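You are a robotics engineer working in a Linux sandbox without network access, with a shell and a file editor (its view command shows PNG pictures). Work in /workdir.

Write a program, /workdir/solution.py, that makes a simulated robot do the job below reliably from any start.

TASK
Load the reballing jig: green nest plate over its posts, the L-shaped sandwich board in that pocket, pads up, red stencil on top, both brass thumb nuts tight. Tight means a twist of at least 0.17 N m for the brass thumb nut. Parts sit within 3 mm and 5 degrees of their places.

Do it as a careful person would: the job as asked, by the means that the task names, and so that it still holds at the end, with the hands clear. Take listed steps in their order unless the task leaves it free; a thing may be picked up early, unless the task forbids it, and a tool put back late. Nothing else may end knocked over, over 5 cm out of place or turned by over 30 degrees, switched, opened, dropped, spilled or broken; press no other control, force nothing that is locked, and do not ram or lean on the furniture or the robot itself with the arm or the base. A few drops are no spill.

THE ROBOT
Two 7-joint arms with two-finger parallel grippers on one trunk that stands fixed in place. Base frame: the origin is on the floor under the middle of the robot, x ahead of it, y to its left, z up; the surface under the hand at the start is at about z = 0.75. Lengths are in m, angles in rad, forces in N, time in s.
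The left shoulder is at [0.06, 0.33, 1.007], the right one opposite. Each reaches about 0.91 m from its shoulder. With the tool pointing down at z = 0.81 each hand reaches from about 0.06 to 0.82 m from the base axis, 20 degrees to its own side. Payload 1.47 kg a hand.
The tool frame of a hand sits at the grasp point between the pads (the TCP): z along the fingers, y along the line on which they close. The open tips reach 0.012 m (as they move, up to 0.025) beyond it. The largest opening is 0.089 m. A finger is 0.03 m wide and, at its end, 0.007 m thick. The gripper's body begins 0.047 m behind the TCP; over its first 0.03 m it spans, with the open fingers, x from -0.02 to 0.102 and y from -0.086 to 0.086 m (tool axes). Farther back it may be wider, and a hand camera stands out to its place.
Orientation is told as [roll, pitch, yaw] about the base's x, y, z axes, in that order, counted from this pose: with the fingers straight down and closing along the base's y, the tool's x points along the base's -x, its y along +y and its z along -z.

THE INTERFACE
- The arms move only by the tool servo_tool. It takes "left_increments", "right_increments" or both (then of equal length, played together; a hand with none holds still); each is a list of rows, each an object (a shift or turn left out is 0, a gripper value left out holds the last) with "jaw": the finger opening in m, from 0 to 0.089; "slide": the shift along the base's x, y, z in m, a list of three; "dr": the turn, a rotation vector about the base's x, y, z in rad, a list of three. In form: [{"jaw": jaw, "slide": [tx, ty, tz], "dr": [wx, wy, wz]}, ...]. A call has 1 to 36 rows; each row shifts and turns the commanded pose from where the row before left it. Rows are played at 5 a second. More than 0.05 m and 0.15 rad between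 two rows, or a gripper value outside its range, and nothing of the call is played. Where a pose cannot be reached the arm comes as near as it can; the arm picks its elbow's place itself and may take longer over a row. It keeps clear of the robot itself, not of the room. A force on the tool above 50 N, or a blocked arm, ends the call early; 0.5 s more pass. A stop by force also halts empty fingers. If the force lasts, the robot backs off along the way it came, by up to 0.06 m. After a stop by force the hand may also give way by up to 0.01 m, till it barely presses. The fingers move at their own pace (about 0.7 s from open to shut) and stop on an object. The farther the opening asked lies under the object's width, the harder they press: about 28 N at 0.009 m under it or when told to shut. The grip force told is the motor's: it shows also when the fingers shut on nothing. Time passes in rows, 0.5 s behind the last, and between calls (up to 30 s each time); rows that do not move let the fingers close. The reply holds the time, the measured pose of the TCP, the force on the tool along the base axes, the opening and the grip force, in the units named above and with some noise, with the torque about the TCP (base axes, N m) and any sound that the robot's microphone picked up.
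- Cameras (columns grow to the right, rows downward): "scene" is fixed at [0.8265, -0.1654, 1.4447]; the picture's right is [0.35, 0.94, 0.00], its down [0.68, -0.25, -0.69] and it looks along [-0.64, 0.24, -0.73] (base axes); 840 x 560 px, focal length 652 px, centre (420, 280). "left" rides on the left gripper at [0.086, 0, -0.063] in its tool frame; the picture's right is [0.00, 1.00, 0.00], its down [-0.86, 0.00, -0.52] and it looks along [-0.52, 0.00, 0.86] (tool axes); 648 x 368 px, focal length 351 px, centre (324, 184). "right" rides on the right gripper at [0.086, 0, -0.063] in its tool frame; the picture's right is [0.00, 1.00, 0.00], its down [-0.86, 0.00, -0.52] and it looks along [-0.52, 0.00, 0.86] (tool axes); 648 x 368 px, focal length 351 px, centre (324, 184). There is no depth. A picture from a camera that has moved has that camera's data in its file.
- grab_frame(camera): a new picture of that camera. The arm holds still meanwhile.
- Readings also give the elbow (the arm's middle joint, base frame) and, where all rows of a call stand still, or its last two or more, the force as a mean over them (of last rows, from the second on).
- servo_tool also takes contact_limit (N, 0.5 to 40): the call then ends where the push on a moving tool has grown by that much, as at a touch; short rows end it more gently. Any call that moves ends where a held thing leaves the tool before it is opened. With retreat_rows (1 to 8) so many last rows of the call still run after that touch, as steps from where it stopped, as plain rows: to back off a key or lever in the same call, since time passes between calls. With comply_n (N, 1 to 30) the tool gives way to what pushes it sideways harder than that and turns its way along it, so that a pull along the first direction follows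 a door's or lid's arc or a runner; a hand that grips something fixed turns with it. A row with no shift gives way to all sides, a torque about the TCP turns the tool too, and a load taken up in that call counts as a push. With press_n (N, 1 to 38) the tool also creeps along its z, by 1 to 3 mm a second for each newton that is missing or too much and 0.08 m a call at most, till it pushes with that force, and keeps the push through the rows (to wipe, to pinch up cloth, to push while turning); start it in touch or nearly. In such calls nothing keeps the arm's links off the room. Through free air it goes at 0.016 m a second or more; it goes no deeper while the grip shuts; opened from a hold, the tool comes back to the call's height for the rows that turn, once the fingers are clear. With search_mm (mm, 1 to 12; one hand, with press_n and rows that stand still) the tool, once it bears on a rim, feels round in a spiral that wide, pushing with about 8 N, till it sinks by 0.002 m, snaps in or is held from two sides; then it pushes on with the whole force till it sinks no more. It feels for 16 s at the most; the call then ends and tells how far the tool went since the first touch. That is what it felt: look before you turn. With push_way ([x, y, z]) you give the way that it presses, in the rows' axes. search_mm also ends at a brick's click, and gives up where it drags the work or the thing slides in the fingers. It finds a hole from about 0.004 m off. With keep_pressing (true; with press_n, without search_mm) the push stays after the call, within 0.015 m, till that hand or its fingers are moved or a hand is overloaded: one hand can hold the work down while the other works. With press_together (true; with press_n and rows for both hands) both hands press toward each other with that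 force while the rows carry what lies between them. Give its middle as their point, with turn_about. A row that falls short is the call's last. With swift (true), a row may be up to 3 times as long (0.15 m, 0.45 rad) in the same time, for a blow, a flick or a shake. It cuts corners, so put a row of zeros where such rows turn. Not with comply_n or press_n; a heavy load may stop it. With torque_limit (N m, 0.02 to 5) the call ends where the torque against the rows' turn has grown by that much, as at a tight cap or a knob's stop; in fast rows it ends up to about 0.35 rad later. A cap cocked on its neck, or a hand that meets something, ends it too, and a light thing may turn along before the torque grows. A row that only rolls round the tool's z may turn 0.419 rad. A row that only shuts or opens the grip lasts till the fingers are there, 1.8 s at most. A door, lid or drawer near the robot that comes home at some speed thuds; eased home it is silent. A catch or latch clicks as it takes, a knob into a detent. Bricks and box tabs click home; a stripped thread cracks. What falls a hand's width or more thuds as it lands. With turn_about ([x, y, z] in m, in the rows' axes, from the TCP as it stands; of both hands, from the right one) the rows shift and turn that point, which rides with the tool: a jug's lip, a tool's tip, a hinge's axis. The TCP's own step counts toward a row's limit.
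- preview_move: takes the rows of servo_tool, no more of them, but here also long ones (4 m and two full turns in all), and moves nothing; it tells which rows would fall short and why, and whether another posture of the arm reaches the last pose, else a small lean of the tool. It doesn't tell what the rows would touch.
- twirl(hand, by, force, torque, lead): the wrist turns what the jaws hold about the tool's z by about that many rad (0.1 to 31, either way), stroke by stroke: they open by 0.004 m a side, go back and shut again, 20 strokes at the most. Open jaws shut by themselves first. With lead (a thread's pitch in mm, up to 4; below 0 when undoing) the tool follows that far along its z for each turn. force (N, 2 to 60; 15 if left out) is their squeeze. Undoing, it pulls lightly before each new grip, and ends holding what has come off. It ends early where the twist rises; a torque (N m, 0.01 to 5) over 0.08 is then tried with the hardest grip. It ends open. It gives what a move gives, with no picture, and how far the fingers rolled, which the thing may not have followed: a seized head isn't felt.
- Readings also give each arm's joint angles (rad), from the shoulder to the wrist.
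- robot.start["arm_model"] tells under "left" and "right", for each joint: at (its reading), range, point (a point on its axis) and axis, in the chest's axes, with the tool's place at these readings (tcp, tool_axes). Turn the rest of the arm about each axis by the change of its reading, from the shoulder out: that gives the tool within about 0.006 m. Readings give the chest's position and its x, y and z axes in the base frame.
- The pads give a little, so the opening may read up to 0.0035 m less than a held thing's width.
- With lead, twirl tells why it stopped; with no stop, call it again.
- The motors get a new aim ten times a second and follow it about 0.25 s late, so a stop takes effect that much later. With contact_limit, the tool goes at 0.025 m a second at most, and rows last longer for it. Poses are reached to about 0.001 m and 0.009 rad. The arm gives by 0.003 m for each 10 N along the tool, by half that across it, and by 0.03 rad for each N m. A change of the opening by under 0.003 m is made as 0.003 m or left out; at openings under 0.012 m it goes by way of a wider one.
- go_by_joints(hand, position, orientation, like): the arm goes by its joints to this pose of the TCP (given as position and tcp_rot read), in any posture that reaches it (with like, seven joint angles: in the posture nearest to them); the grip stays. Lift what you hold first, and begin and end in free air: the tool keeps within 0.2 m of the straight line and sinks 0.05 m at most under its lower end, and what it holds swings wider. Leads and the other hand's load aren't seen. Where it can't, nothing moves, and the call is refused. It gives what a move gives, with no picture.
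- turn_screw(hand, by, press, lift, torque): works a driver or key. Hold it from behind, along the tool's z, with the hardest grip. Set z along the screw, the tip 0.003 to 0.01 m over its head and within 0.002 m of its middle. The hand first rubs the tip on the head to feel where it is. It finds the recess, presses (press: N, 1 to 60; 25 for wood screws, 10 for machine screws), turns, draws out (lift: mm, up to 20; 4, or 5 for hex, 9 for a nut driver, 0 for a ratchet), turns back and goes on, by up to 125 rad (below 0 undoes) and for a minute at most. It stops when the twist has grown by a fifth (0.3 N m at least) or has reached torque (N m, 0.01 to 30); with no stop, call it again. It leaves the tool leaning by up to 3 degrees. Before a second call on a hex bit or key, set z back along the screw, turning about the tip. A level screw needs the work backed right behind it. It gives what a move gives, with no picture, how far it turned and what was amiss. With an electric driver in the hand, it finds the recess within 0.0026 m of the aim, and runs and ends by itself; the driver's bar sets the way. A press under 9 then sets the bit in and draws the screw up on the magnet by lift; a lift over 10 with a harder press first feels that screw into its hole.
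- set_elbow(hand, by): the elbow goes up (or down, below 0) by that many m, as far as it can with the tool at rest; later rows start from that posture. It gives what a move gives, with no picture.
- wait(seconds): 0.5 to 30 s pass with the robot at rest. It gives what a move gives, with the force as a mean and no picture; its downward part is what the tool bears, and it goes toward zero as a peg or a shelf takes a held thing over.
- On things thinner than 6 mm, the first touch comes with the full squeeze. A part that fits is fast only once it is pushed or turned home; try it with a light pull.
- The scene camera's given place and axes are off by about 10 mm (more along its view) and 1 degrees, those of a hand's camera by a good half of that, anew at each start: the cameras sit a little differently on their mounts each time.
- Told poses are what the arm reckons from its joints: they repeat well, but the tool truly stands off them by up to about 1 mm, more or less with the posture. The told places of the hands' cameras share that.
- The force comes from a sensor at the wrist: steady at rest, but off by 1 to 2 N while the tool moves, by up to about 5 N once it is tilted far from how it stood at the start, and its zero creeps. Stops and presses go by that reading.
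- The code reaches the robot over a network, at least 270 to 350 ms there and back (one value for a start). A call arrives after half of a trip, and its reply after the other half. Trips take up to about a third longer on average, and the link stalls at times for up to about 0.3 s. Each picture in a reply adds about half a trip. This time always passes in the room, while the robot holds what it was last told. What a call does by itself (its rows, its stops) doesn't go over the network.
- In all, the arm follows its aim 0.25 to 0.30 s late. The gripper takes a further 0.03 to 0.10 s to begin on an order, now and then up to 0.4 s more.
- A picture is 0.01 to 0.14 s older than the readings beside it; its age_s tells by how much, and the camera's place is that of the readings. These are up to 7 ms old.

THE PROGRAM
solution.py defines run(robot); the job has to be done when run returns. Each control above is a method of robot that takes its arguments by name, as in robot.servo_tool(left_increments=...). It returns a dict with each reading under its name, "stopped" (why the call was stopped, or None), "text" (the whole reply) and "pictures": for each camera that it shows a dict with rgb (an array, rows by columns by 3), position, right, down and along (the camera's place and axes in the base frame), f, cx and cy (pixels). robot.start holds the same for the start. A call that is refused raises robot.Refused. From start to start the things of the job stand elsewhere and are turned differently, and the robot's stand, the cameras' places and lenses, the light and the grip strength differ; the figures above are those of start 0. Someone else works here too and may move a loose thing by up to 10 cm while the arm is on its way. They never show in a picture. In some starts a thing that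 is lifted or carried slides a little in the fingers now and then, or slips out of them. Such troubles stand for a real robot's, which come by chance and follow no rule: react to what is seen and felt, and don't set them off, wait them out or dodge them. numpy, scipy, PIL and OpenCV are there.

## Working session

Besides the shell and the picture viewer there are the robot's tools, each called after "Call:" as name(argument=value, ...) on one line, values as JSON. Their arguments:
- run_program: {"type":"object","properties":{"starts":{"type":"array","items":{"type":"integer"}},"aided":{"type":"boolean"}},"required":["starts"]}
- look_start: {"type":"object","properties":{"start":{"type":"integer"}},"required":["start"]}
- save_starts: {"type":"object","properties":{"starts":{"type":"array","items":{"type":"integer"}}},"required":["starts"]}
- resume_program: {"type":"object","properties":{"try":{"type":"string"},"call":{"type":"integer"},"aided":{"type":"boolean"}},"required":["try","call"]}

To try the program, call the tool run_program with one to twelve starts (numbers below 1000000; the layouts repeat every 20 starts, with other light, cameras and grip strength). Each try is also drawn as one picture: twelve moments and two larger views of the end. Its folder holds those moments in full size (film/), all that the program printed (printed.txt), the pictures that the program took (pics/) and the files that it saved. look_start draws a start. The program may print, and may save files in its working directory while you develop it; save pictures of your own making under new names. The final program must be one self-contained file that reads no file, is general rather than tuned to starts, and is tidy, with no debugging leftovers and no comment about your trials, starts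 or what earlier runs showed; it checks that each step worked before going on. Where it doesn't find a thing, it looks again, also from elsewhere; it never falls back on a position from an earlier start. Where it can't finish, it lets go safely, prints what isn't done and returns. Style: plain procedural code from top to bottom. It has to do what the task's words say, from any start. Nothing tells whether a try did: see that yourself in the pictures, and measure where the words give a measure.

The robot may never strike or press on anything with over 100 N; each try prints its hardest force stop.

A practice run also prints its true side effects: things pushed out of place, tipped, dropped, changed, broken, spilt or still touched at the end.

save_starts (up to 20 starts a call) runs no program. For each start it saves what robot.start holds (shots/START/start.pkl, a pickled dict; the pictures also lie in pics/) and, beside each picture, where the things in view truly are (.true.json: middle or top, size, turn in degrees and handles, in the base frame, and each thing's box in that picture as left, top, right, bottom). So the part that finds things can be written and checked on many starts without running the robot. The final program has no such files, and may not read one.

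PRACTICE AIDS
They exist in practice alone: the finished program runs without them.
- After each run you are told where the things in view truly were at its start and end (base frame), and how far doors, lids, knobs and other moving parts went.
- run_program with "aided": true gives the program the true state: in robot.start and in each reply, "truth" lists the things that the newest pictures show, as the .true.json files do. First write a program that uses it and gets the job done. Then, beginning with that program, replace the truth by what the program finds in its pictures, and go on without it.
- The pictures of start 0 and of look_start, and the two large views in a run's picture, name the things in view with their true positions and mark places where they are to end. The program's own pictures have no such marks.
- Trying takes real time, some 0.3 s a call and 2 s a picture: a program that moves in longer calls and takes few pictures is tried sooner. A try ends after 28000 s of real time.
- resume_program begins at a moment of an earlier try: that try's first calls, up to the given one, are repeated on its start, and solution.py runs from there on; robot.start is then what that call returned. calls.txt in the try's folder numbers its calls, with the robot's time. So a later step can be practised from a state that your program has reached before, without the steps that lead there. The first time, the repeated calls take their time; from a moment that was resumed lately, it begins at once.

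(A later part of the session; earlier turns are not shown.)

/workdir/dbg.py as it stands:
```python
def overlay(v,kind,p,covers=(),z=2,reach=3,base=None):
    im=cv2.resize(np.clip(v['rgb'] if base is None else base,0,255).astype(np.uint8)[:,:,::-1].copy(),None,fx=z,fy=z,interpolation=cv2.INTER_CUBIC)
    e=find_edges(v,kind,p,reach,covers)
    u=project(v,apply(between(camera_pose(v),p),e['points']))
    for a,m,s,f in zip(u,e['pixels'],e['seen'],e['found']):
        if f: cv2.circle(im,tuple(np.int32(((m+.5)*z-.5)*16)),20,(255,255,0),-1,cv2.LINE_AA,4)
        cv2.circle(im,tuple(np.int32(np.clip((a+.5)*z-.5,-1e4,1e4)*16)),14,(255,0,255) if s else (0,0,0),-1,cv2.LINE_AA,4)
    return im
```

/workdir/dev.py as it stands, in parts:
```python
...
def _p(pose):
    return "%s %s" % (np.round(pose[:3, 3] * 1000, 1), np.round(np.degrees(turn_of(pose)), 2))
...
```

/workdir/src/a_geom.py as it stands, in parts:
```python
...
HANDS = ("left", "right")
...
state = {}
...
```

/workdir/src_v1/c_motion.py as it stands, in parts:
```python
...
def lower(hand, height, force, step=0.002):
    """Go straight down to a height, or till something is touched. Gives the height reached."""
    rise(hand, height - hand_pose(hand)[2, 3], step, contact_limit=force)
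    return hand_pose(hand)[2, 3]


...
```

```bash
cd /workdir; cat src/f_handle.py src/g_load.py; cat build.sh dev.py s.sh m.py
```

```text
# ---------------------------------------------------------------- picking up and setting down

# Where a thing is gripped along its x, how wide it is there, and how far over its underside the tips stay.
GRIP = {"jig": (0.0, 0.074, 0.004), "nest": (0.0, 0.055, 0.001), "stencil": (0.0, 0.0556, 0.001),
        "board": (0.009, 0.030, 0.0008), "nut": (0.0, 0.024, 0.004)}
JAW_PLAY = 0.012
SQUEEZE = 0.010
LEANS = (0, 0.12, -0.12, 0.24, -0.24, 0.36, -0.36)


def grips(name, leans):
    """The poses in which a hand can hold a thing, in the thing's frame. A lean is a turn about the closing line."""
    x, width, tips = GRIP[kind_of(name)]
    count = 24 if kind_of(name) == "nut" else 2
    return [level(x, 0, tips + 0.015 * abs(math.sin(lean)), 2 * math.pi * k / count) @ frame(turn=(0, lean, 0))
            @ frame((0, 0, tip_depth(width))) for k in range(count) for lean in leans]


def finger_room(name, pose):
    """The least level distance from the open fingers of a hand in this pose to another thing that stands in their way."""
    inner = (GRIP[kind_of(name)][1] + JAW_PLAY) / 2
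    points = apply(pose, [(x, side * y, 0) for x in np.linspace(-0.015, 0.015, 5)
                          for y in (inner, inner + 0.01) for side in (1, -1)])
    others = {other: place for other, place in state["things"].items() if other != name and other in on_bench()}
    if state["things"][name][2, 3] > TABLE + 0.015:
        others = {post: seat_of(post) for post in ("nut 1", "nut 2")}
    return min((distance_to(other, place, points).min() for other, place in others.items()), default=1.0)


def choose_grip(name, goal, leans=(0,)):
    """The hand and grip that best suit both ends of the way, with the camera over the low, known part of the bench."""
    pose = state["things"][name]
    middle = np.mean([place[:2, 3] for place in state["things"].values()], axis=0) - [0.05, 0]
    options = []
    for hand in HANDS:
        for grip in grips(name, leans):
            start = pose @ grip
            end = goal @ grip
            if kind_of(name) == "nut":
                end = level(*goal[:3, 3], bearing(hand, goal) + math.pi) @ level(0, 0, 0, -yaw_of(grip)) @ grip
            strains = [strain(hand, at_height(place, CARRY_HEIGHT)) for place in (start, end)]
            if max(strains) > 1:
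                continue
            outreach = math.dist(apply(start, CAMERA_ON_HAND)[:2], middle) - math.dist(start[:2, 3], middle)
            crowding = max(0, 0.008 - finger_room(name, start))
            failures = sum(gap(start, place) < 0.02 and abs(wrap(yaw_of(start) - yaw_of(place))) < 0.5
                           for place in state["failed grips"])
            cost = sum(value ** 3 for value in strains) + 12 * outreach + 400 * crowding + 3 * failures + 15 * tilt_of(grip)
            options.append((cost, hand, grip))
    return min(options, key=lambda option: option[0], default=(0, None, None))[1:]


def holds(hand, name):
    return abs(reading(hand, "grip_width") - GRIP[kind_of(name)][1] + 0.001) < 0.004 and reading(hand, "grasp_force") > 8


def grasp(hand, name, grip):
    """Shut the fingers on a loose thing. Gives its pose in the hand, or None."""
    _, width, tips = GRIP[kind_of(name)]
    opening = width + JAW_PLAY
    sag = tip_depth(width) - tip_depth(opening)
    clear = 0.05 if name == "jig" or state["things"][name][2, 3] > TABLE + 0.003 else 0.022
    if not travel(hand, shifted(state["things"][name] @ grip, [0, 0, clear]), opening):
        state["failed grips"].append(state["things"][name] @ grip)
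        return None
    view = look(hand)
    moved = measure(view, name)
    if moved is None or moved > 0.01:
        return None
    flat = lies_flat(state["things"][name])
    if name == "board" and flat and state["pads"] is None:
        state["pads"] = pad_pattern(view, state["things"][name])
    goal = state["things"][name] @ grip
    align(hand, shifted(goal, [0, 0, clear - 0.008]))
    touch = goal[2, 3] - tips - sag + state["tip error"][hand]
    short = lower(hand, touch - 0.005, 3.0, 0.0015) - touch
    DEBUG("touch", short, reading(hand, "contact_force"))
    if short > max(0.003, SIZE[kind_of(name)][2] - 0.004):
        print(f"Something is under the fingers beside the {name}.")
        state["failed grips"].append(goal)
        return None
    if flat and abs(short) < 0.003:
        state["tip error"][hand] += short
        short = 0
    rise(hand, sag + max(tips - short, 0.0005))
    set_opening(hand, width - SQUEEZE)
    DEBUG("gripped", reading(hand, "grip_width"), reading(hand, "grasp_force"), reading(hand, "contact_force"))
    if not holds(hand, name) or measure(look(hand), name) is None and flat:
        print(f"The fingers didn't get hold of the {name}.")
        state["failed grips"].append(goal)
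        set_opening(hand, opening)
        return None
    held = between(hand_pose(hand), state["things"][name])
    if kind_of(name) == "nut":
        held = held @ level(0, 0, 0, -yaw_of(held))
    DEBUG("held", _p(held))
    return held


def lost(hand, name):
    """Note that a thing has left the fingers: it is looked for under them first."""
    print(f"The {name} has slipped out of the fingers.")
    state["things"][name] = level(*hand_pose(hand)[:2, 3], TABLE, yaw_of(state["things"][name]))
    state["holding"] = None
    rise(hand, max(0.01, CARRY_HEIGHT - hand_pose(hand)[2, 3]))


def release(hand, name):
    set_opening(hand, GRIP[kind_of(name)][1] + 0.008)
    state["holding"] = None
    rise(hand, max(0.02, CARRY_HEIGHT - 0.01 - hand_pose(hand)[2, 3]))


def others_than(name):
    return [(other, place) for other, place in on_bench().items() if other != name]


def set_down(place=None):
    """Lay what is held on the bench: at this place, or else at a free one nearby."""
    hand, name, held = state["holding"]
    taken = others_than(name)
    for _ in range(5):
        if place is None:
            near = free_places(name, hand_pose(hand) @ held, taken)
            place = next((pose for pose in near if strain(hand, pose @ np.linalg.inv(held)) < 0.9), state["things"][name])
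        if kind_of(name) == "nut":
            place = level(*place[:3, 3], bearing(hand, place) + math.pi)
        goal = place @ np.linalg.inv(held)
        travel(hand, shifted(goal, [0, 0, 0.03]), height=CARRY_HEIGHT)
        if not holds(hand, name):
            return lost(hand, name)
        if lower(hand, goal[2, 3] - 0.012, 4.0) < goal[2, 3] + 0.005:
            break
        taken.append((name, place))
        place = None
    state["things"][name] = level(*(hand_pose(hand) @ held)[:2, 3], TABLE, yaw_of(hand_pose(hand) @ held))
    release(hand, name)


def take(name, goal, leans=(0,)):
    """Look at a loose thing, grip it in a way that also suits the goal, and lift it. Tells whether it is held."""
    hand, grip = choose_grip(name, goal, leans)
    if hand is None:
        return False
    held = grasp(hand, name, grip) if locate_for(hand, name, grip) else None
    if held is None:
        return False
    state["holding"] = hand, name, held
    if name != "jig":
        rise(hand, max(CARRY_HEIGHT - hand_pose(hand)[2, 3], 0.035), 0.015)
    if not holds(hand, name):
        lost(hand, name)
    return state["holding"] is not None


def locate_for(hand, name, grip):
    """Locate a thing with the hand that is to grip it. Tells whether it still lies about as it was known."""
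    before = state["things"][name]
    locate(hand, name, yaw_of(before @ grip))
    change = between(before, state["things"][name])
    return gap(before, state["things"][name]) < 0.04 and abs(yaw_of(change)) < 0.4 and lies_flat(before) == lies_flat(state["things"][name])


def in_both_reaches(pose):
    return all(strain(hand, level(*pose[:2, 3], CARRY_HEIGHT, bearing(hand, pose) + math.pi)) < 0.97 for hand in HANDS)


def move_aside(name, keep_clear=()):
    """Lay a loose thing flat at a free place that both hands reach."""
    places = free_places(name, state["things"][name], others_than(name) + list(keep_clear))
    place = next((pose for pose in places if in_both_reaches(shifted(pose, [0.02, 0, 0]))), None)
    if place is None or choose_grip(name, place, LEANS)[0] is None:
        raise RuntimeError(f"I can't get at the {name}")
    if take(name, place, LEANS):
        set_down(place)


def bring_jig_near():
    """Slide the jig toward the robot, no farther than needed for both hands to work over it."""
    for _ in range(8):
        jig = state["things"]["jig"]
        if all(choose_reach(seat_of(name)) for name in SEAT) and in_both_reaches(shifted(jig, [-0.005, 0, 0])):
            return
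        place = next((pose for pose in free_places("jig", jig, []) if in_both_reaches(pose)
                      and all(choose_reach(pose @ frame(seat)) for seat in SEAT.values())), None)
        if place is None:
            break
        way = [shifted(jig, part * (place[:3, 3] - jig[:3, 3])) for part in (0.5, 1)]
        swept = np.vstack([footprint("jig", yaw_of(jig)) + pose[:3, 3] for pose in way])
        blockers = [other for other, pose in others_than("jig") if distance_to(other, pose, swept).min() < 0]
        DEBUG("jig to", _p(place), blockers)
        if blockers:
            move_aside(blockers[0], [("jig", pose) for pose in way])
        elif take("jig", place, LEANS):
            hand, _, held = state["holding"]
            move(hand, place @ np.linalg.inv(held), step=0.004, contact_limit=20)
            state["things"]["jig"] = hand_pose(hand) @ held
            release(hand, "jig")
            inspect_jig()
    raise RuntimeError("I can't bring the jig within reach")


def choose_reach(pose):
    return any(strain(hand, level(*pose[:2, 3], CARRY_HEIGHT, bearing(hand, pose) + math.pi)) < 0.97 for hand in HANDS)


# ---------------------------------------------------------------- loading the jig

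TORQUE = 0.23
PITCH = 1.0
# A nut slips over its post till its underside is at this height; then the thread takes it.
THREAD_START = 0.0428


def pose_in_hand(view, hand, name, held):
    """Measure how a thing sits in the fingers; None if it can't be made out."""
    kind = kind_of(name)
    pitch = 0.02 if kind == "nut" else 0.1
    pose, _ = fit(view, kind, hand_pose(hand) @ held, np.array([0.005, 1e-6, 0.002, 1e-6, pitch, 1e-6]), (20, 10, 5))
    pose, share = fit(view, kind, pose, np.array([0.005, 0.001, 0.002, 1e-6, pitch, 0.01]), (3, 2.5))
    if name == "board":
        pose, share = max((fit_pads(view, guess) for guess in (hand_pose(hand) @ held, pose)), key=lambda item: item[1])
    DEBUG("in hand", name, view, pose, share, between(hand_pose(hand), pose))
    return between(hand_pose(hand), pose) if share > (0.8 if name == "board" else 0.6) else None


def seated_hand(hand, name, held):
    """The hand's pose that puts a held thing in its seat."""
    seat = seat_of(name)
    if kind_of(name) == "nut":
        return level(*seat[:3, 3], bearing(hand, seat) + math.pi) @ frame(-held[:3, 3])
    return seat @ np.linalg.inv(held)


def bring_over(height):
    """Carry what is held to just over its seat, with its underside at this height on the jig. Tells whether it is there."""
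    hand, name, held = state["holding"]
    aside = -0.03 if kind_of(name) == "nut" else 0.018
    travel(hand, at_height(seated_hand(hand, name, held) @ frame((aside, 0, 0)), CARRY_HEIGHT), height=CARRY_HEIGHT)
    for attempt in range(7):
        if not holds(hand, name):
            return False
        view = look(hand)
        held = pose_in_hand(view, hand, name, held)
        if held is None:
            print(f"The {name} doesn't sit well in the fingers.")
            return False
        state["holding"] = hand, name, held
        pose, low, high = box_of(name, hand_pose(hand) @ held)
        moved = measure(view, "jig", [(pose, low - 0.002, high + 0.002)])
        if attempt == 0 and (moved is None or moved > 0.02):
            print("The jig isn't where it was.")
            return False
        goal = shifted(seated_hand(hand, name, held), [0, 0, height - SEAT[name][2]])
        if tilt_of(goal) > 0.25 or strain(hand, goal) > 1.05:
            return False
        if gap(goal, hand_pose(hand)) < 0.0006 and np.linalg.norm(turn_of(between(goal, hand_pose(hand)))) < 0.015:
            break
        if attempt == 0:
            move(hand, at_height(goal, CARRY_HEIGHT))
        align(hand, goal)
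    return holds(hand, name)


def nut_height(hand, name, expected):
    """How high a nut's underside stands on its post, in the jig's frame; None if it isn't seen there."""
    view = look(hand)
    _, low, high = box_of(name, seat_of(name))
    measure(view, "jig", [(seat_of(name), low - 0.002, high + [0.002, 0.002, 0.012])])
    guess = at_height(seat_of(name), TABLE + expected)
    pose, share = fit(view, "nut", guess, np.array([0.0001, 0.0005, 0.01, 1e-6, 1e-6, 1e-6]), (16, 8, 3, 2.5))
    DEBUG("nut height", name, view, pose, share, between(guess, pose))
    return pose[2, 3] - TABLE if share > 0.5 else None


def insert():
    """Lower what is held into its seat, or a nut onto the start of its thread. Tells whether it went in."""
    hand, name, _ = state["holding"]
    nut = kind_of(name) == "nut"
    end, force, step, allowed = (THREAD_START, 4.0, 0.001, 0.0015) if nut else (SEAT[name][2], 10.0, 0.0015, 0.0025)
    for attempt in range(3):
        if not bring_over(0.029 if name == "board" else POST_TOP + 0.003):
            return False
        home = seated_hand(hand, name, state["holding"][2])[2, 3] - SEAT[name][2] + end
        short = lower(hand, home - 0.004, force, step) - home
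        DEBUG("lowered", name, short, reading(hand, "contact_force"), reading(hand, "moment"), state["reply"]["stopped"])
        if short > allowed and name != "board" and holds(hand, name):
            play(hand, [{"slide": [0, 0, 0]}] * 2, press_n=8, search_mm=2 + attempt)
            DEBUG("searched", hand_pose(hand)[2, 3] - home, [line for line in state["reply"]["text"].split("\n") if "touch" in line or "stopped" in line])
            rise(hand, 0.002)
            short = lower(hand, hand_pose(hand)[2, 3] - 0.005 if nut else home - 0.004, force, step) - home
        if not holds(hand, name):
            return False
        if nut:
            short = (nut_height(hand, name, end) or POST_TOP) - end
        if short < allowed:
            return True
        print(f"The {name} stopped {1000 * short:.0f} mm short.")
    return False


def is_seated(hand, name):
    """Look whether a part lies flat in its seat."""
    if kind_of(name) == "nut":
        return (nut_height(hand, name, SEAT[name][2]) or POST_TOP) < SEAT[name][2] + 0.0018
    view = look(hand)
    seat, covers = seat_of(name), stack_covers(state["things"]["jig"])
    pose, share = fit_pads(view, seat) if name == "board" else fit(view, name, seat, LOOSE, covers=covers)
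    off = between(seat, pose)
    DEBUG("seated", name, view, pose, share, off, covers)
    flat = abs(off[2, 3]) < (0.0012 if name == "board" else 0.002) and tilt_of(off) < 0.03
    return share > 0.6 and flat and gap(seat, pose) < 0.005 and abs(yaw_of(off)) < 0.06


def centre_on_post(hand, name):
    """Put the open fingers round a nut on its post, with the wrist in the middle of its range."""
    x, width, _ = GRIP["nut"]
    held = frame((0, 0, -0.006 - tip_depth(width)))
    move(hand, at_height(seated_hand(hand, name, held), hand_pose(hand)[2, 3]) if gap(seat_of(name), hand_pose(hand)) > 0.004
         else level(*hand_pose(hand)[:3, 3], bearing(hand, seat_of(name)) + math.pi), width + JAW_PLAY)
    pose, low, high = box_of(name, seat_of(name))
    measure(look(hand), "jig", [(pose, low - 0.002, high + 0.007)])
    align(hand, seated_hand(hand, name, held))


def screw_down(hand, name):
    """Turn a nut that stands on its post till it is tight. Tells whether it is, and sits on the stencil."""
    set_opening(hand, GRIP["nut"][1] + JAW_PLAY)
    state["holding"] = None
    for _ in range(8):
        centre_on_post(hand, name)
        reply = note(state["robot"].twirl(hand=hand, by=13, force=20, torque=TORQUE, lead=PITCH))
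        DEBUG("twirl", _p(hand_pose(hand)), reply["fingers rolled"], reply["strokes"], reply["stopped"], [line for line in reply["text"].split("\n") if "sound" in line])
        if "nothing" in (reply["stopped"] or ""):
            break
        if "torque asked for" in (reply["stopped"] or ""):
            centre_on_post(hand, name)
            rise(hand, 0.015)
            return is_seated(hand, name)
    return False


def mount(name):
    """Put a part in its place on the jig, with new tries where it slips, jams or is moved."""
    for attempt in range(12):
        if not lies_flat(state["things"][name]) or choose_grip(name, seat_of(name))[0] is None:
            move_aside(name)
            state["jig checked"] = False
            continue
        if not take(name, seat_of(name)):
            continue
        hand = state["holding"][0]
        if insert():
            state["things"][name] = seat_of(name)
            if kind_of(name) == "nut":
                done = screw_down(hand, name)
            else:
                release(hand, name)
                done = is_seated(hand, name)
            if done:
                state["loaded"].append(name)
                print(f"The {name} is in its place.")
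                return
            print(f"The {name} doesn't sit right.")
        elif holds(hand, name):
            set_down()
        else:
            lost(hand, name)
        locate(hand, name, bearing(hand, state["things"][name]) + math.pi)
        if lies_flat(state["things"][name]):
            inspect_jig()
            bring_jig_near()
    raise RuntimeError(f"I can't get the {name} into its place")


def pair_nuts():
    """Give each post the nut that lies nearer to it."""
    things = state["things"]
    kept, swapped = (gap(things[a], seat_of("nut 1")) ** 2 + gap(things[b], seat_of("nut 2")) ** 2
                     for a, b in (("nut 1", "nut 2"), ("nut 2", "nut 1")))
    if swapped < kept:
        things["nut 1"], things["nut 2"] = things["nut 2"], things["nut 1"]


def run(robot):
    state.update({"robot": robot, "reply": robot.start, "things": {}, "loaded": ["jig"], "holding": None, "pads": None,
                  "tip error": {hand: 0.001 for hand in HANDS},
                  "doubted": [], "failed grips": [], "parked": set(), "calibrated": set(),
                  "bare": np.zeros(BENCH_GRID.shape[:2], bool), "offset": {hand: np.zeros(3) for hand in HANDS},
                  "camera error": {camera: np.eye(4) for camera in HANDS + ("scene",)}})
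    try:
        survey(["nest", "stencil", "jig", "board", "nut 1", "nut 2"])
        for hand in HANDS:
            prepare(hand)
        inspect_jig()
        bring_jig_near()
        for name in ("nest", "board", "stencil"):
            mount(name)
        pair_nuts()
        for name in ("nut 1", "nut 2"):
            mount(name)
    except (RuntimeError, robot.Refused) as trouble:
        print("Stopped:", trouble)
        if state["holding"]:
            set_down()
    for hand in HANDS:
        park(hand)
    undone = [name for name in SEAT if name not in state["loaded"]]
    print("Not done: " + ", ".join(undone) if undone else "The jig is loaded and both nuts are tight.")
#!/bin/bash
cd /workdir
if [ "$1" = final ]; then cat src/*.py | grep -v '^ *DEBUG(' > solution.py; else cat src/*.py dbg.py dev.py > solution.py; fi
python -c "import ast;ast.parse(open('solution.py').read())" && python -m pyflakes solution.py 2>/dev/null; wc -l solution.py


import pickle as _pk
np.set_printoptions(precision=4, suppress=True, linewidth=200)
_n = [0]
def _p(pose):
    return "%s %s" % (np.round(pose[:3, 3] * 1000, 1), np.round(np.degrees(turn_of(pose)), 2))
def DEBUG(tag, *a):
    t = "[%.0f]" % state["reply"]["time"]
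    if len(a) > 3 and isinstance(a[1], dict):
        name, view, pose, share = a[:4]
        _n[0] += 1
        print(t, "#%d" % _n[0], tag, name, view["camera"], _p(pose), "share %.2f" % share, "| " + _p(a[4]) if len(a) > 4 else "")
        covers = a[5] if len(a) > 5 else ()
        cv2.imwrite("o%03d.jpg" % _n[0], overlay(view, kind_of(name), pose, covers))
    else:
        print(t, tag, *[np.round(x, 4) if isinstance(x, float) else x for x in a])
_look, _views = look, []
def look(camera):
    v = _look(camera)
    _views.append({k: (np.float16(x) if k == "rgb" else x) for k, x in v.items() if k != "layers"} | {"error": state["camera error"][camera].copy(), "time": state["reply"]["time"], "hand": hand_pose(camera) if camera in HANDS else None})
    return v
_run = run
def run(robot):
    try:
        _run(robot)
    finally:
        for h in HANDS:
            print("camera", h, _p(state["camera error"][h]), state["offset"][h])
        _pk.dump(_views, open("views.pkl", "wb"))
#!/bin/bash
# summary of a run's logs
for d in runs/$(printf %03d $1)_*; do echo "== $d"; grep -v -E '^\[[0-9]+\] (#|survey|touch|gripped|held|twirl)|^camera' $d/printed.txt | cut -c1-${2:-110} | tr '\n' '|' | sed 's/|/ | /g' | fold -w 4000; echo; done
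import sys,cv2,numpy as np,glob
d=glob.glob('runs/%03d_start%s'%(int(sys.argv[1]),sys.argv[2]))[0]
ims=[cv2.imread('%s/o%03d.jpg'%(d,int(n))) for n in sys.argv[3:]]
ims=[cv2.resize(i,(972,552),interpolation=cv2.INTER_AREA) for i in ims]
if len(ims)%2 and len(ims)>1: ims.append(ims[0]*0)
cv2.imwrite('v/a.png',np.vstack([np.hstack(ims[i:i+2]) for i in range(0,len(ims),2)]))
```

```bash
cd /workdir; ls runs/013_start21 | head -30; grep -n -i -E "stop|force" runs/013_start21/calls.txt | cut -c1-260 | head -40; wc -l runs/013_start21/calls.txt
```

```text
calls.txt
film
film.png
o001.jpg
o002.jpg
o003.jpg
o004.jpg
o005.jpg
o006.jpg
o007.jpg
o008.jpg
o009.jpg
o010.jpg
o011.jpg
o012.jpg
o013.jpg
o014.jpg
o015.jpg
o016.jpg
o017.jpg
o018.jpg
o019.jpg
o020.jpg
o021.jpg
o022.jpg
o023.jpg
o024.jpg
o025.jpg
o026.jpg
o027.jpg
304 runs/013_start21/calls.txt
```

View /workdir/runs/013_start21/film.png

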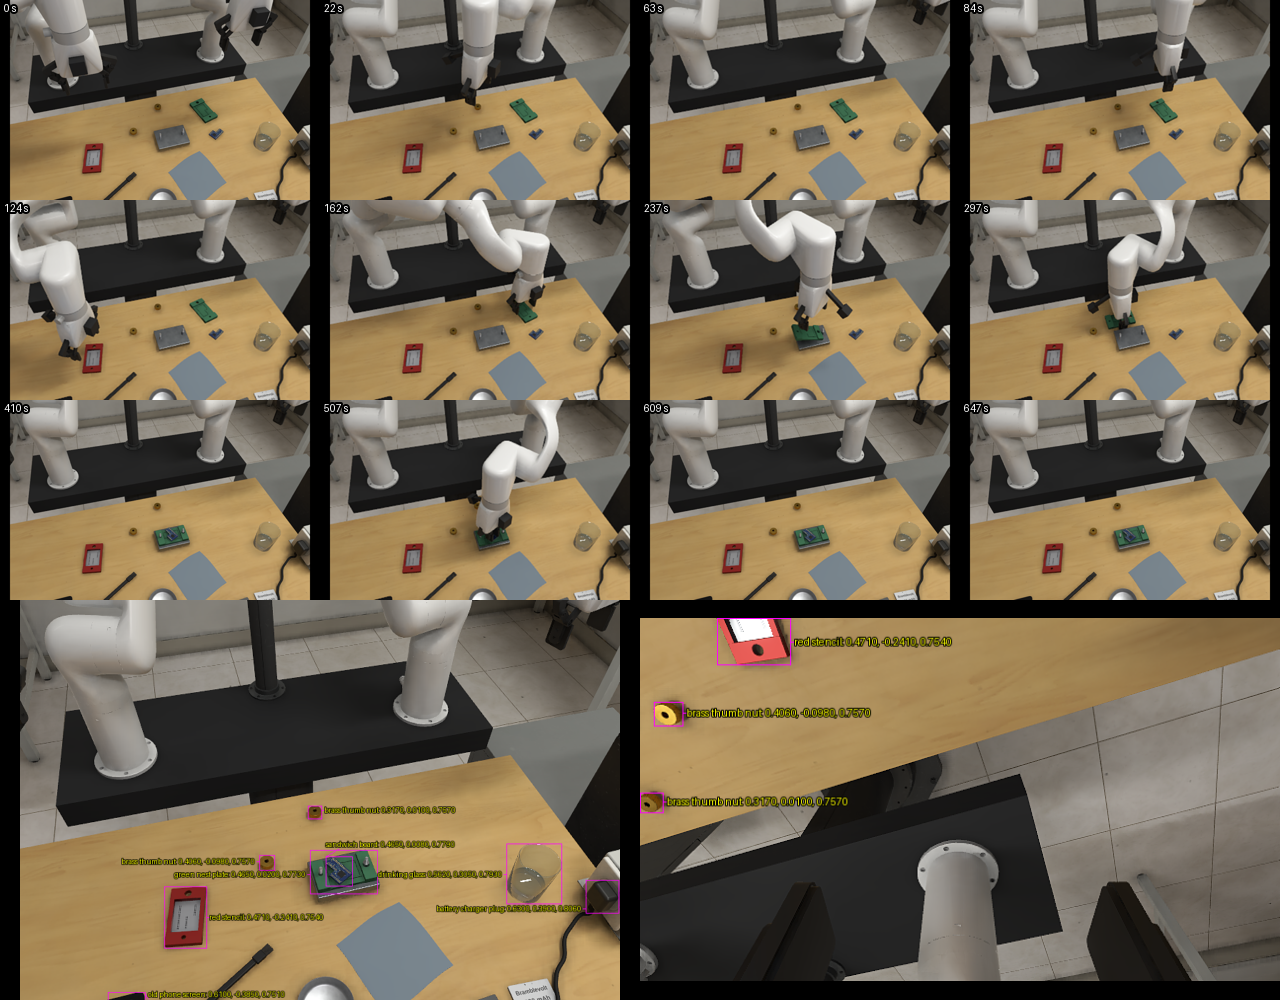

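```bash
cd /workdir; sed -n 60,215p runs/013_start21/calls.txt | cut -c1-200
```

```text
60 145.1 s servo_tool
61 146.2 s go_by_joints
62 153.1 s servo_tool
63 153.5 s grab_frame
64 155.3 s servo_tool
65 156.9 s servo_tool
66 157.4 s grab_frame
67 159.0 s servo_tool
68 160.3 s servo_tool
69 161.7 s servo_tool
70 163.0 s servo_tool
71 166.6 s servo_tool
72 167.9 s servo_tool
73 169.5 s servo_tool
74 170.6 s servo_tool
75 171.0 s grab_frame
76 173.3 s servo_tool
77 174.9 s servo_tool
78 176.2 s servo_tool
79 180.5 s servo_tool
80 180.9 s grab_frame
81 182.5 s servo_tool
82 187.3 s servo_tool
83 189.1 s go_by_joints
84 193.2 s servo_tool
85 193.6 s grab_frame
86 195.4 s servo_tool
87 195.7 s grab_frame
88 197.7 s servo_tool
89 201.7 s servo_tool
90 202.8 s go_by_joints
91 209.5 s servo_tool
92 209.9 s grab_frame
93 211.9 s servo_tool
94 213.4 s servo_tool
95 213.8 s grab_frame
96 215.4 s servo_tool
97 216.7 s servo_tool
98 218.0 s servo_tool
99 219.4 s servo_tool
100 223.3 s servo_tool
101 224.6 s servo_tool
102 226.0 s servo_tool
103 227.1 s servo_tool
104 227.4 s grab_frame
105 229.8 s servo_tool
106 233.6 s servo_tool
107 234.9 s servo_tool
108 237.5 s servo_tool
109 237.9 s grab_frame
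110 240.3 s servo_tool
111 240.7 s grab_frame
112 242.5 s servo_tool
113 246.4 s servo_tool
114 248.0 s go_by_joints
115 252.2 s servo_tool
116 252.6 s grab_frame
117 255.0 s servo_tool
118 255.4 s grab_frame
119 257.1 s servo_tool
120 265.0 s servo_tool
121 266.3 s servo_tool
122 267.6 s servo_tool
123 268.8 s servo_tool
124 269.3 s grab_frame
125 271.4 s servo_tool
126 273.3 s servo_tool
127 274.9 s servo_tool
128 279.2 s servo_tool
129 280.5 s servo_tool
130 281.7 s servo_tool
131 283.5 s servo_tool
132 284.8 s servo_tool
133 286.3 s servo_tool
134 286.7 s grab_frame
135 288.5 s servo_tool
136 290.0 s servo_tool
137 290.5 s grab_frame
138 292.1 s servo_tool
139 293.4 s servo_tool
140 297.1 s servo_tool
141 298.4 s servo_tool
142 300.0 s servo_tool
143 301.1 s servo_tool
144 301.5 s grab_frame
145 303.7 s servo_tool
146 305.0 s servo_tool
147 306.6 s servo_tool
148 306.9 s grab_frame
149 308.7 s servo_tool
150 310.2 s servo_tool
151 310.6 s grab_frame
152 312.2 s servo_tool
153 313.6 s servo_tool
154 317.3 s servo_tool
155 318.7 s servo_tool
156 320.0 s servo_tool
157 321.1 s servo_tool
158 321.5 s grab_frame
159 323.9 s servo_tool
160 325.7 s servo_tool
161 326.1 s grab_frame
162 327.8 s servo_tool
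163 329.2 s servo_tool
164 330.6 s servo_tool
165 331.9 s servo_tool
166 333.2 s servo_tool
167 333.6 s grab_frame
168 335.2 s servo_tool
169 336.6 s servo_tool
170 337.9 s servo_tool
171 339.2 s servo_tool
172 339.6 s grab_frame
173 341.2 s servo_tool
174 342.6 s servo_tool
175 343.9 s servo_tool
176 345.2 s servo_tool
177 345.5 s grab_frame
178 351.8 s servo_tool
179 353.1 s servo_tool
180 354.2 s servo_tool
181 355.8 s servo_tool
182 356.1 s grab_frame
183 358.4 s servo_tool
184 360.7 s servo_tool
185 361.1 s grab_frame
186 363.5 s servo_tool
187 363.9 s grab_frame
188 366.5 s servo_tool
189 368.0 s servo_tool
190 368.3 s grab_frame
191 370.1 s servo_tool
192 371.4 s servo_tool
193 374.7 s servo_tool
194 376.0 s servo_tool
195 377.6 s servo_tool
196 378.7 s servo_tool
197 379.1 s grab_frame
198 382.4 s servo_tool
199 386.9 s servo_tool
200 388.1 s servo_tool
201 392.3 s servo_tool
202 392.6 s grab_frame
203 399.1 s servo_tool
204 399.4 s grab_frame
205 404.1 s servo_tool
206 407.9 s servo_tool
207 409.3 s go_by_joints
208 409.7 s grab_frame
209 413.9 s servo_tool
210 414.3 s grab_frame
211 420.0 s servo_tool
212 420.4 s grab_frame
213 425.7 s servo_tool
214 427.8 s servo_tool
215 428.2 s grab_frame
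```

```bash
cd /workdir; python - <<'E'
s=open('dev.py').read()
s=s.replace('''def DEBUG(tag, *a):
    t =''','''_log = open("debug.txt", "w", buffering=1)
_print = print
def print(*a, show=True):
    _print(*a, file=_log)
    if show:
        _print(*a)
def DEBUG(tag, *a):
    print = lambda *x: globals()["print"](*x, show=False)
    t =''')
s=s.replace('''_run = run
def run(robot):
    try:
        _run(robot)
''','''_calls = [0]
_note = note
def note(reply):
    _note(reply)
    bits = []
    for h in HANDS:
        f = np.array(reply[h + "_contact_force"])
        if h not in state["parked"]:
            bits.append("%s %s rot %s F %s w %.4f g %.0f" % (h[0], np.round(np.array(reply[h + "_position"]) * 1000, 1), np.round(reply[h + "_tcp_rot"], 2), f, reply[h + "_grip_width"], reply[h + "_grasp_force"]))
    import inspect as _i
    who = ">".join(f.function for f in _i.stack(0)[1:6][::-1] if f.function not in ("play", "run", "<module>"))
    sound = [l for l in reply["text"].split("\\n") if "sound" in l.lower() or "heard" in l.lower()]
    print("   . %.1f" % reply["time"], who, *bits, reply["stopped"] or "", *sound, show=False)
    return reply
_run = run
def run(robot):
    try:
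        _run(robot)
''')
s=s.replace('''print("camera", h, _p(state["camera error"][h]), state["offset"][h])''','''print("camera", h, _p(state["camera error"][h]), state["offset"][h], show=False)''')
open('dev.py','w').write(s)
E
cat > s.sh <<'E'
#!/bin/bash
# summary of a run's logs
for d in runs/$(printf %03d $1)_*; do echo "== $d"; grep -v -E '^\[[0-9]+\] (#|survey|touch|gripped|held|twirl)|^camera|^   \.' $d/debug.txt | cut -c1-${2:-110} | tr '\n' '|' | sed 's/|/ | /g' | fold -w 4000; echo; done
E
./build.sh; grep -h "gripped" runs/01[23]_*/printed.txt | awk '{print $4}' | tr '\n' ' '
```

```text
1243 solution.py
25.9 25.5 0.0 0.0 0.1 0.0 0.0 0.1 0.0 25.8 25.7 26.0 23.7 24.8 25.3 24.5 24.4 24.8 26.1 26.6 26.4 25.9 26.5 25.8 0.0 0.1 0.1 0.1 25.8 25.7 24.9 25.2 23.3 21.8 20.4 20.5 21.4 19.9 25.2 25.9 25.3 24.1 25.3 21.7 20.2 20.3 20.5 20.3 25.7 24.1 25.1 24.7 23.3 
```

Call:
run_program(starts=[21])

```text
start 21: the program ran to its end; ended at 878 s after 312 calls; force stops 0; side effects: none; picture: runs/014_start21/film.png
truly, at the start (base frame, m): green nest plate middle [0.377, 0.17, 0.755], turned 15.0 degrees; sandwich board middle [0.482, 0.176, 0.752], turned 120.0 degrees; red stencil middle [0.471, -0.241, 0.754], turned -10.0 degrees; brass thumb nut middle [0.406, -0.098, 0.757], turned -179.0 degrees; brass thumb nut middle [0.322, 0.01, 0.757], turned -49.0 degrees; board brush middle [0.59, -0.178, 0.753], turned 121.0 degrees; drinking glass middle [0.562, 0.305, 0.793], turned 90.0 degrees; reballing jig middle [0.465, 0.02, 0.774], turned -90.0 degrees; press weight middle [0.665, -0.24, 0.776], turned 66.0 degrees; old phone screen middle [0.61, -0.385, 0.751], turned 90.0 degrees; battery charger plug middle [0.63,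 0.39, 0.806], turned 0.0 degrees; steel parts dish middle [0.665, -0.065, 0.758], turned 90.0 degrees; polishing cloth middle [0.614, 0.056, 0.75], its own corners [[0.699, 0.016, 0.751], [0.653, 0.136, 0.75], [0.532, 0.096, 0.751], [0.578, -0.024, 0.75]], 100% lying open; battery charger cord middle [0.705, 0.293, 0.759]
truly, at the end (base frame, m): green nest plate middle [0.464, 0.018, 0.773], turned -88.0 degrees; red stencil middle [0.464, 0.018, 0.783], turned -88.0 degrees; brass thumb nut middle [0.465, -0.02, 0.794], turned 107.0 degrees; brass thumb nut middle [0.463, 0.058, 0.794], turned -79.0 degrees; drinking glass middle [0.562, 0.305, 0.793], turned 90.0 degrees; battery charger plug middle [0.63, 0.39, 0.806], turned 0.0 degrees; old phone screen middle [0.61, -0.385, 0.751], turned 90.0 degrees
truly, parts that move: third right small parts cabinet drawer slides from 0 (shut) to 125 (open) mm: 0 at the start, 0 to 0 on the way, 0 at the end
The left camera fits its views to 0.43 px.
The right camera fits its views to 0.25 px.
The nest is in its place.
The jig isn't where it was.
The board is in its place.
The stencil is in its place.
The nut 1 is in its place.
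The nut 2 is in its place.
The jig is loaded and both nuts are tight.
```

```bash
cd /workdir; cat > solution.py <<'E'
def run(robot):
    print(robot.start["text"][:900])
E
grep -n -i "jig isn't" -B6 -A3 runs/014_start21/debug.txt | cut -c1-220
```

```text
99-[224] #14 measure board left [480.4 176.8 750.1] [  0.     0.4  -59.66] share 0.91 | [-0.6  0.4  0.1] [-0.19  0.33  0.15]
100-[224] held [  9.   -0.1 -26.9] [ -0.79  -0.3  179.96]
101-   . 227.8 mount>take>rise l [486.  169.5 838.9] rot [0.  0.  2.1] F [ 0.3  0.  -1. ] w 0.0300 g 24 
102-   . 233.1 insert>bring_over>travel>move l [467.3  10.  838.4] rot [-0.01  0.01 -1.57] F [ 0.6 -0.1 -0.8] w 0.0300 g 25 
103-[233] #15 in hand board left [465.7   1.3 812.9] [ 0.39  0.28 90.03] share 0.96 | [  8.9  -0.1 -26.4] [   0.52   -0.04 -179.96]
104-[233] #16 measure nest left [463.7  18.6 768. ] [ 0.   -0.   90.17] share 0.42 | [0.6 1.7 0. ] [-0.   -0.    0.19]
105:The jig isn't where it was.
106-   . 236.6 mount>set_down>travel>move l [464.6 -59.4 838.7] rot [ 0.    0.01 -1.57] F [ 0.9 -0.3 -0.9] w 0.0300 g 25 
107-   . 237.8 mount>set_down>travel>move l [465.4 -58.4 805.8] rot [ 0.    0.   -1.57] F [ 0.3 -0.1 -0.6] w 0.0300 g 25 
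108-   . 242.4 mount>set_down>lower>rise l [466.1 -59.3 775.9] rot [ 0.    0.   -1.57] F [ 0.2 -0.1 -0.5] w 0.0300 g 24 stopped in row 19 (left hand): the force on the tool changed by as much as was asked; the commanded 
```

Call:
resume_program(try="013_start21", call=199)

```text
start 21: the program ran to its end; ended at 387 s after 0 calls; force stops 0; side effects: none; picture: runs/015_start21/film.png
truly, at the start (base frame, m): green nest plate middle [0.377, 0.17, 0.755], turned 15.0 degrees; sandwich board middle [0.482, 0.176, 0.752], turned 120.0 degrees; red stencil middle [0.471, -0.241, 0.754], turned -10.0 degrees; brass thumb nut middle [0.406, -0.098, 0.757], turned -179.0 degrees; brass thumb nut middle [0.322, 0.01, 0.757], turned -49.0 degrees; board brush middle [0.59, -0.178, 0.753], turned 121.0 degrees; drinking glass middle [0.562, 0.305, 0.793], turned 90.0 degrees; reballing jig middle [0.465, 0.02, 0.774], turned -90.0 degrees; press weight middle [0.665, -0.24, 0.776], turned 66.0 degrees; old phone screen middle [0.61, -0.385, 0.751], turned 90.0 degrees; battery charger plug middle [0.63, 0.39, 0.806], turned 0.0 degrees; steel parts dish middle [0.665, -0.065, 0.758], turned 90.0 degrees; polishing cloth middle [0.614, 0.056, 0.75], its own corners [[0.699, 0.016, 0.751], [0.653, 0.136, 0.75], [0.532, 0.096, 0.751], [0.578, -0.024, 0.75]], 100% lying open; battery charger cord middle [0.705, 0.293, 0.759]
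truly, at the end (base frame, m): green nest plate middle [0.465, 0.021, 0.773], turned -90.0 degrees; sandwich board middle [0.463, 0.016, 0.779], turned -155.0 degrees; red stencil middle [0.471, -0.241, 0.754], turned -10.0 degrees; brass thumb nut middle [0.406, -0.098, 0.757], turned -179.0 degrees; brass thumb nut middle [0.317, 0.01, 0.757], turned -49.0 degrees; reballing jig middle [0.465, 0.02, 0.774], turned -90.0 degrees; polishing cloth middle [0.614, 0.056, 0.75], its own corners [[0.699, 0.016, 0.751], [0.653, 0.136, 0.75], [0.532, 0.096, 0.751], [0.578, -0.024, 0.75]], 100% lying open; steel parts dish middle [0.665, -0.065, 0.758], turned 90.0 degrees; board brush middle [0.59, -0.178, 0.753], turned 121.0 degrees; drinking glass middle [0.562, 0.305, 0.793], turned 90.0 degrees; spare battery middle [0.75, 0.145, 0.752], turned 93.0 degrees; press weight middle [0.665, -0.24, 0.776], turned 66.0 degrees; spare battery middle [0.745, 0.225, 0.752], turned 86.0 degrees; battery charger cord middle [0.705, 0.293, 0.759]; battery charger plug middle [0.63, 0.39, 0.806], turned 0.0 degrees; battery charger middle [0.867, 0.147, 0.758], turned 90.0 degrees
truly, parts that move: third right small parts cabinet drawer slides from 0 (shut) to 125 (open) mm: 0 at the start, 0 to 0 on the way, 0 at the end; left mat lid turns from 0 (shut) to 150 (open) degrees: -0 at the start, -0 to -0 on the way, -0 at the end; charger switch slides from 0 (shut) to 10 (open) mm: 0 at the start, 0 to 0 on the way, 0 at the end
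time: 386.9
left_position: [0.4668, 0.0321, 0.8381]
left_tcp_rot: [-0.004, 0.006, -1.913]
left_contact_force: [1.1, -0.1, -1.0]
left_moment: [0.02, 0.16, 0.01]
left_grip_width: 0.0196
left_grasp_force: 0.1
left_joint angles: [0.48, 0.288, 0.161, 2.073, -0.07, 0.789, 1.911]
left_elbow: [0.174, 0.2609, 1.2731]
right_position: [0.33, -0.4199, 1.08]
right_tcp_rot: [0.002, 0.002, 2.821]
right_contact_force: [-0.1, 0.2, 0.2]
right_moment: [-0.02, -0.01, 0.0]
right_grip_width: 0.0887
right_grasp_force: 0.1
right_joint angles: [-0.309, -0.661, -0.009, 2.295, -0.005, 1.506, 0.007]
right_elbow: [-0.0722, -0.288, 1.27]
left joints allow a turn about the tool's z of: [5.585, -1.222]
chest position: [0.0002, 0.0, 1.0069]
chest axes: [[1.0, 0.0, 0.0], [0.0, 1.0, 0.0], [0.0, 0.0, 1.0]]
stopped in row 19 (left hand): the held thing left the tool; the commanded pose is now the measured one
```

```bash
cd /workdir; sed -n 215,304p runs/013_start21/calls.txt | awk '{printf "%s:%s:%s ", $1,$2,substr($4,1,2)}'; cat > solution.py <<'E'
def run(robot):
    print([l for l in robot.start["text"].split("\n") if "left_pos" in l or "left_contact" in l or "stopp" in l or "left_tcp" in l])
E
```

```text
215:428.2:gr 216:433.4:se 217:433.8:gr 218:436.3:se 219:436.7:gr 220:438.9:se 221:440.2:se 222:441.5:se 223:442.9:se 224:449.6:se 225:450.9:se 226:452.4:se 227:453.6:se 228:455.5:se 229:456.6:se 230:458.1:se 231:464.4:se 232:464.9:gr 233:467.3:se 234:467.7:gr 235:469.9:se 236:476.7:se 237:478.0:se 238:479.6:se 239:480.7:se 240:482.4:se 241:483.6:se 242:485.2:se 243:491.3:se 244:491.6:gr 245:494.1:se 246:494.6:gr 247:496.8:se 248:503.6:se 249:505.0:se 250:506.6:se 251:507.8:se 252:509.7:se 253:510.8:se 254:512.4:se 255:518.6:se 256:519.0:gr 257:521.5:se 258:521.9:gr 259:524.2:se 260:531.0:se 261:532.4:se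 262:533.7:se 263:534.9:se 264:536.2:se 265:537.4:se 266:539.0:se 267:545.1:se 268:545.5:gr 269:550.5:se 270:550.9:gr 271:556.1:se 272:561.0:se 273:562.5:go 274:562.9:gr 275:569.0:se 276:569.4:gr 277:573.7:se 278:574.1:gr 279:579.3:se 280:584.2:se 281:585.5:go 282:585.8:gr 283:591.9:se 284:592.3:gr 285:597.2:se 286:597.6:gr 287:602.5:se 288:607.5:se 289:608.8:go 290:609.2:gr 291:614.6:se 292:615.0:gr 293:617.3:se 294:617.7:gr 295:622.2:se 296:622.6:gr 297:627.9:se 298:632.8:se 299:634.2:go 300:634.7:gr 301:640.1:se 302:640.5:gr 303:646.0:se 304:647.1:go 
```

Call:
resume_program(try="013_start21", call=296)

```text
start 21: the program ran to its end; ended at 621 s after 0 calls; force stops 0; side effects: none; picture: runs/016_start21/film.png
truly, at the start (base frame, m): green nest plate middle [0.377, 0.17, 0.755], turned 15.0 degrees; sandwich board middle [0.482, 0.176, 0.752], turned 120.0 degrees; red stencil middle [0.471, -0.241, 0.754], turned -10.0 degrees; brass thumb nut middle [0.406, -0.098, 0.757], turned -179.0 degrees; brass thumb nut middle [0.322, 0.01, 0.757], turned -49.0 degrees; board brush middle [0.59, -0.178, 0.753], turned 121.0 degrees; drinking glass middle [0.562, 0.305, 0.793], turned 90.0 degrees; reballing jig middle [0.465, 0.02, 0.774], turned -90.0 degrees; press weight middle [0.665, -0.24, 0.776], turned 66.0 degrees; old phone screen middle [0.61, -0.385, 0.751], turned 90.0 degrees; battery charger plug middle [0.63, 0.39, 0.806], turned 0.0 degrees; steel parts dish middle [0.665, -0.065, 0.758], turned 90.0 degrees; polishing cloth middle [0.614, 0.056, 0.75], its own corners [[0.699, 0.016, 0.751], [0.653, 0.136, 0.75], [0.532, 0.096, 0.751], [0.578, -0.024, 0.75]], 100% lying open; battery charger cord middle [0.705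, 0.293, 0.759]
truly, at the end (base frame, m): green nest plate middle [0.465, 0.02, 0.773], turned -90.0 degrees; sandwich board middle [0.53, 0.024, 0.752], turned -172.0 degrees; red stencil middle [0.471, -0.241, 0.754], turned -10.0 degrees; brass thumb nut middle [0.406, -0.098, 0.757], turned -179.0 degrees; brass thumb nut middle [0.317, 0.01, 0.757], turned -49.0 degrees; reballing jig middle [0.465, 0.02, 0.774], turned -90.0 degrees; polishing cloth middle [0.617, 0.057, 0.75], its own corners [[0.702, 0.017, 0.751], [0.656, 0.137, 0.75], [0.535, 0.097, 0.751], [0.58, -0.023, 0.75]], 100% lying open; steel parts dish middle [0.665, -0.065, 0.758], turned 90.0 degrees; board brush middle [0.59, -0.178, 0.753], turned 121.0 degrees; drinking glass middle [0.562, 0.305, 0.793], turned 90.0 degrees; spare battery middle [0.75, 0.145, 0.752], turned 93.0 degrees; spare battery middle [0.745, 0.225, 0.752], turned 86.0 degrees; battery charger cord middle [0.705, 0.293, 0.759]; battery charger plug middle [0.63, 0.39, 0.806], turned 0.0 degrees; old phone screen middle [0.61, -0.385, 0.751], turned 90.0 degrees
[]
```

Call:
resume_program(try="013_start21", call=264)

```text
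start 21: the program ran to its end; ended at 534 s after 0 calls; force stops 0; side effects: none; picture: runs/017_start21/film.png
truly, at the start (base frame, m): green nest plate middle [0.377, 0.17, 0.755], turned 15.0 degrees; sandwich board middle [0.482, 0.176, 0.752], turned 120.0 degrees; red stencil middle [0.471, -0.241, 0.754], turned -10.0 degrees; brass thumb nut middle [0.406, -0.098, 0.757], turned -179.0 degrees; brass thumb nut middle [0.322, 0.01, 0.757], turned -49.0 degrees; board brush middle [0.59, -0.178, 0.753], turned 121.0 degrees; drinking glass middle [0.562, 0.305, 0.793], turned 90.0 degrees; reballing jig middle [0.465, 0.02, 0.774], turned -90.0 degrees; press weight middle [0.665, -0.24, 0.776], turned 66.0 degrees; old phone screen middle [0.61, -0.385, 0.751], turned 90.0 degrees; battery charger plug middle [0.63, 0.39, 0.806], turned 0.0 degrees; steel parts dish middle [0.665, -0.065, 0.758], turned 90.0 degrees; polishing cloth middle [0.614, 0.056, 0.75], its own corners [[0.699, 0.016, 0.751], [0.653, 0.136, 0.75], [0.532, 0.096, 0.751], [0.578, -0.024, 0.75]], 100% lying open; battery charger cord middle [0.705, 0.293, 0.759]
truly, at the end (base frame, m): green nest plate middle [0.465, 0.02, 0.773], turned -90.0 degrees; sandwich board middle [0.53, 0.024, 0.752], turned -172.0 degrees; red stencil middle [0.471, -0.241, 0.754], turned -10.0 degrees; brass thumb nut middle [0.406, -0.098, 0.757], turned -179.0 degrees; brass thumb nut middle [0.317, 0.01, 0.757], turned -49.0 degrees; reballing jig middle [0.465, 0.02, 0.774], turned -90.0 degrees; polishing cloth middle [0.617, 0.057, 0.75], its own corners [[0.702, 0.017, 0.751], [0.656, 0.137, 0.75], [0.535, 0.097, 0.751], [0.58, -0.023, 0.75]], 100% lying open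; steel parts dish middle [0.665, -0.065, 0.758], turned 90.0 degrees; board brush middle [0.59, -0.178, 0.753], turned 121.0 degrees; drinking glass middle [0.562, 0.305, 0.793], turned 90.0 degrees; spare battery middle [0.75, 0.145, 0.752], turned 93.0 degrees; spare battery middle [0.745, 0.225, 0.752], turned 86.0 degrees; battery charger cord middle [0.705, 0.293, 0.759]; battery charger plug middle [0.63, 0.39, 0.806], turned 0.0 degrees; old phone screen middle [0.61, -0.385, 0.751], turned 90.0 degrees
['left_position: [0.4712, 0.0173, 0.8039]', 'left_tcp_rot: [-0.002, -0.007, -2.66]', 'left_contact_force: [0.6, -0.2, -1.2]']
```

```bash
cd /workdir; ls runs/013_start21/film runs/013_start21/pics | tr '\n' ' '; ls runs/016_start21; python m.py 13 21 46 48 49 50
```

```text
runs/013_start21/film: 00_0s.png 01_22s.png 02_63s.png 03_84s.png 04_124s.png 05_162s.png 06_237s.png 07_297s.png 08_410s.png 09_507s.png 10_609s.png 11_647s.png  runs/013_start21/pics: 000_left.json 000_left.png 000_right.json 000_right.png 000_scene.json 000_scene.png 007_scene.json 007_scene.png 010_left.json 010_left.png 013_left.json 013_left.png 016_left.json 016_left.png 019_left.json 019_left.png 024_right.json 024_right.png 027_right.json 027_right.png 032_left.json 032_left.png 036_left.json 036_left.png 041_left.json 041_left.png 043_left.json 043_left.png 046_left.json 046_left.png 048_left.json 048_left.png 056_right.json 056_right.png 058_right.json 058_right.png 062_right.json 062_right.png 064_right.json 064_right.png 067_right.json 067_right.png 070_right.json 070_right.png 076_left.json 076_left.png 078_left.json 078_left.png 085_right.json 085_right.png 088_right.json 088_right.png 099_right.json 099_right.png 105_right.json 105_right.png 111_left.json 111_left.png 113_left.json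 113_left.png 119_right.json 119_right.png 122_right.json 122_right.png 132_right.json 132_right.png 138_right.json 138_right.png 140_right.json 140_right.png 146_left.json 146_left.png 148_left.json 148_left.png 155_left.json 155_left.png 166_left.json 166_left.png 169_left.json 169_left.png 177_left.json 177_left.png 181_left.json 181_left.png 184_left.json 184_left.png 192_left.json 192_left.png 195_left.json 195_left.png 202_left.json 202_left.png 207_left.json 207_left.png 212_left.json 212_left.png 218_left.json 218_left.png 221_left.json 221_left.png 223_left.json 223_left.png 226_left.json 226_left.png 234_left.json 234_left.png 240_left.json 240_left.png 242_left.json 242_left.png 246_scene.json 246_scene.png 248_left.json 248_left.png 250_left.json 250_left.png 253_left.json 253_left.png 256_left.json 256_left.png 258_left.json 258_left.png 272_left.json 272_left.png 274_left.json 274_left.png 285_left.json 285_left.png 287_left.json 287_left.png 298_left.json 298_left.png 300_left.json 300_left.png 311_left.json 311_left.png 313_left.json 313_left.png 318_scene.json 318_scene.png 320_left.json 320_left.png 322_left.json 322_left.png 326_scene.json 326_scene.png 328_left.json 328_left.png 330_left.json 330_left.png 334_scene.json 334_scene.png 336_left.json 336_left.png 338_left.json 338_left.png 340_left.json 340_left.png 344_scene.json 344_scene.png 346_left.json 346_left.png calls.txt
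film
film.png
pics
printed.txt
solution.py
```

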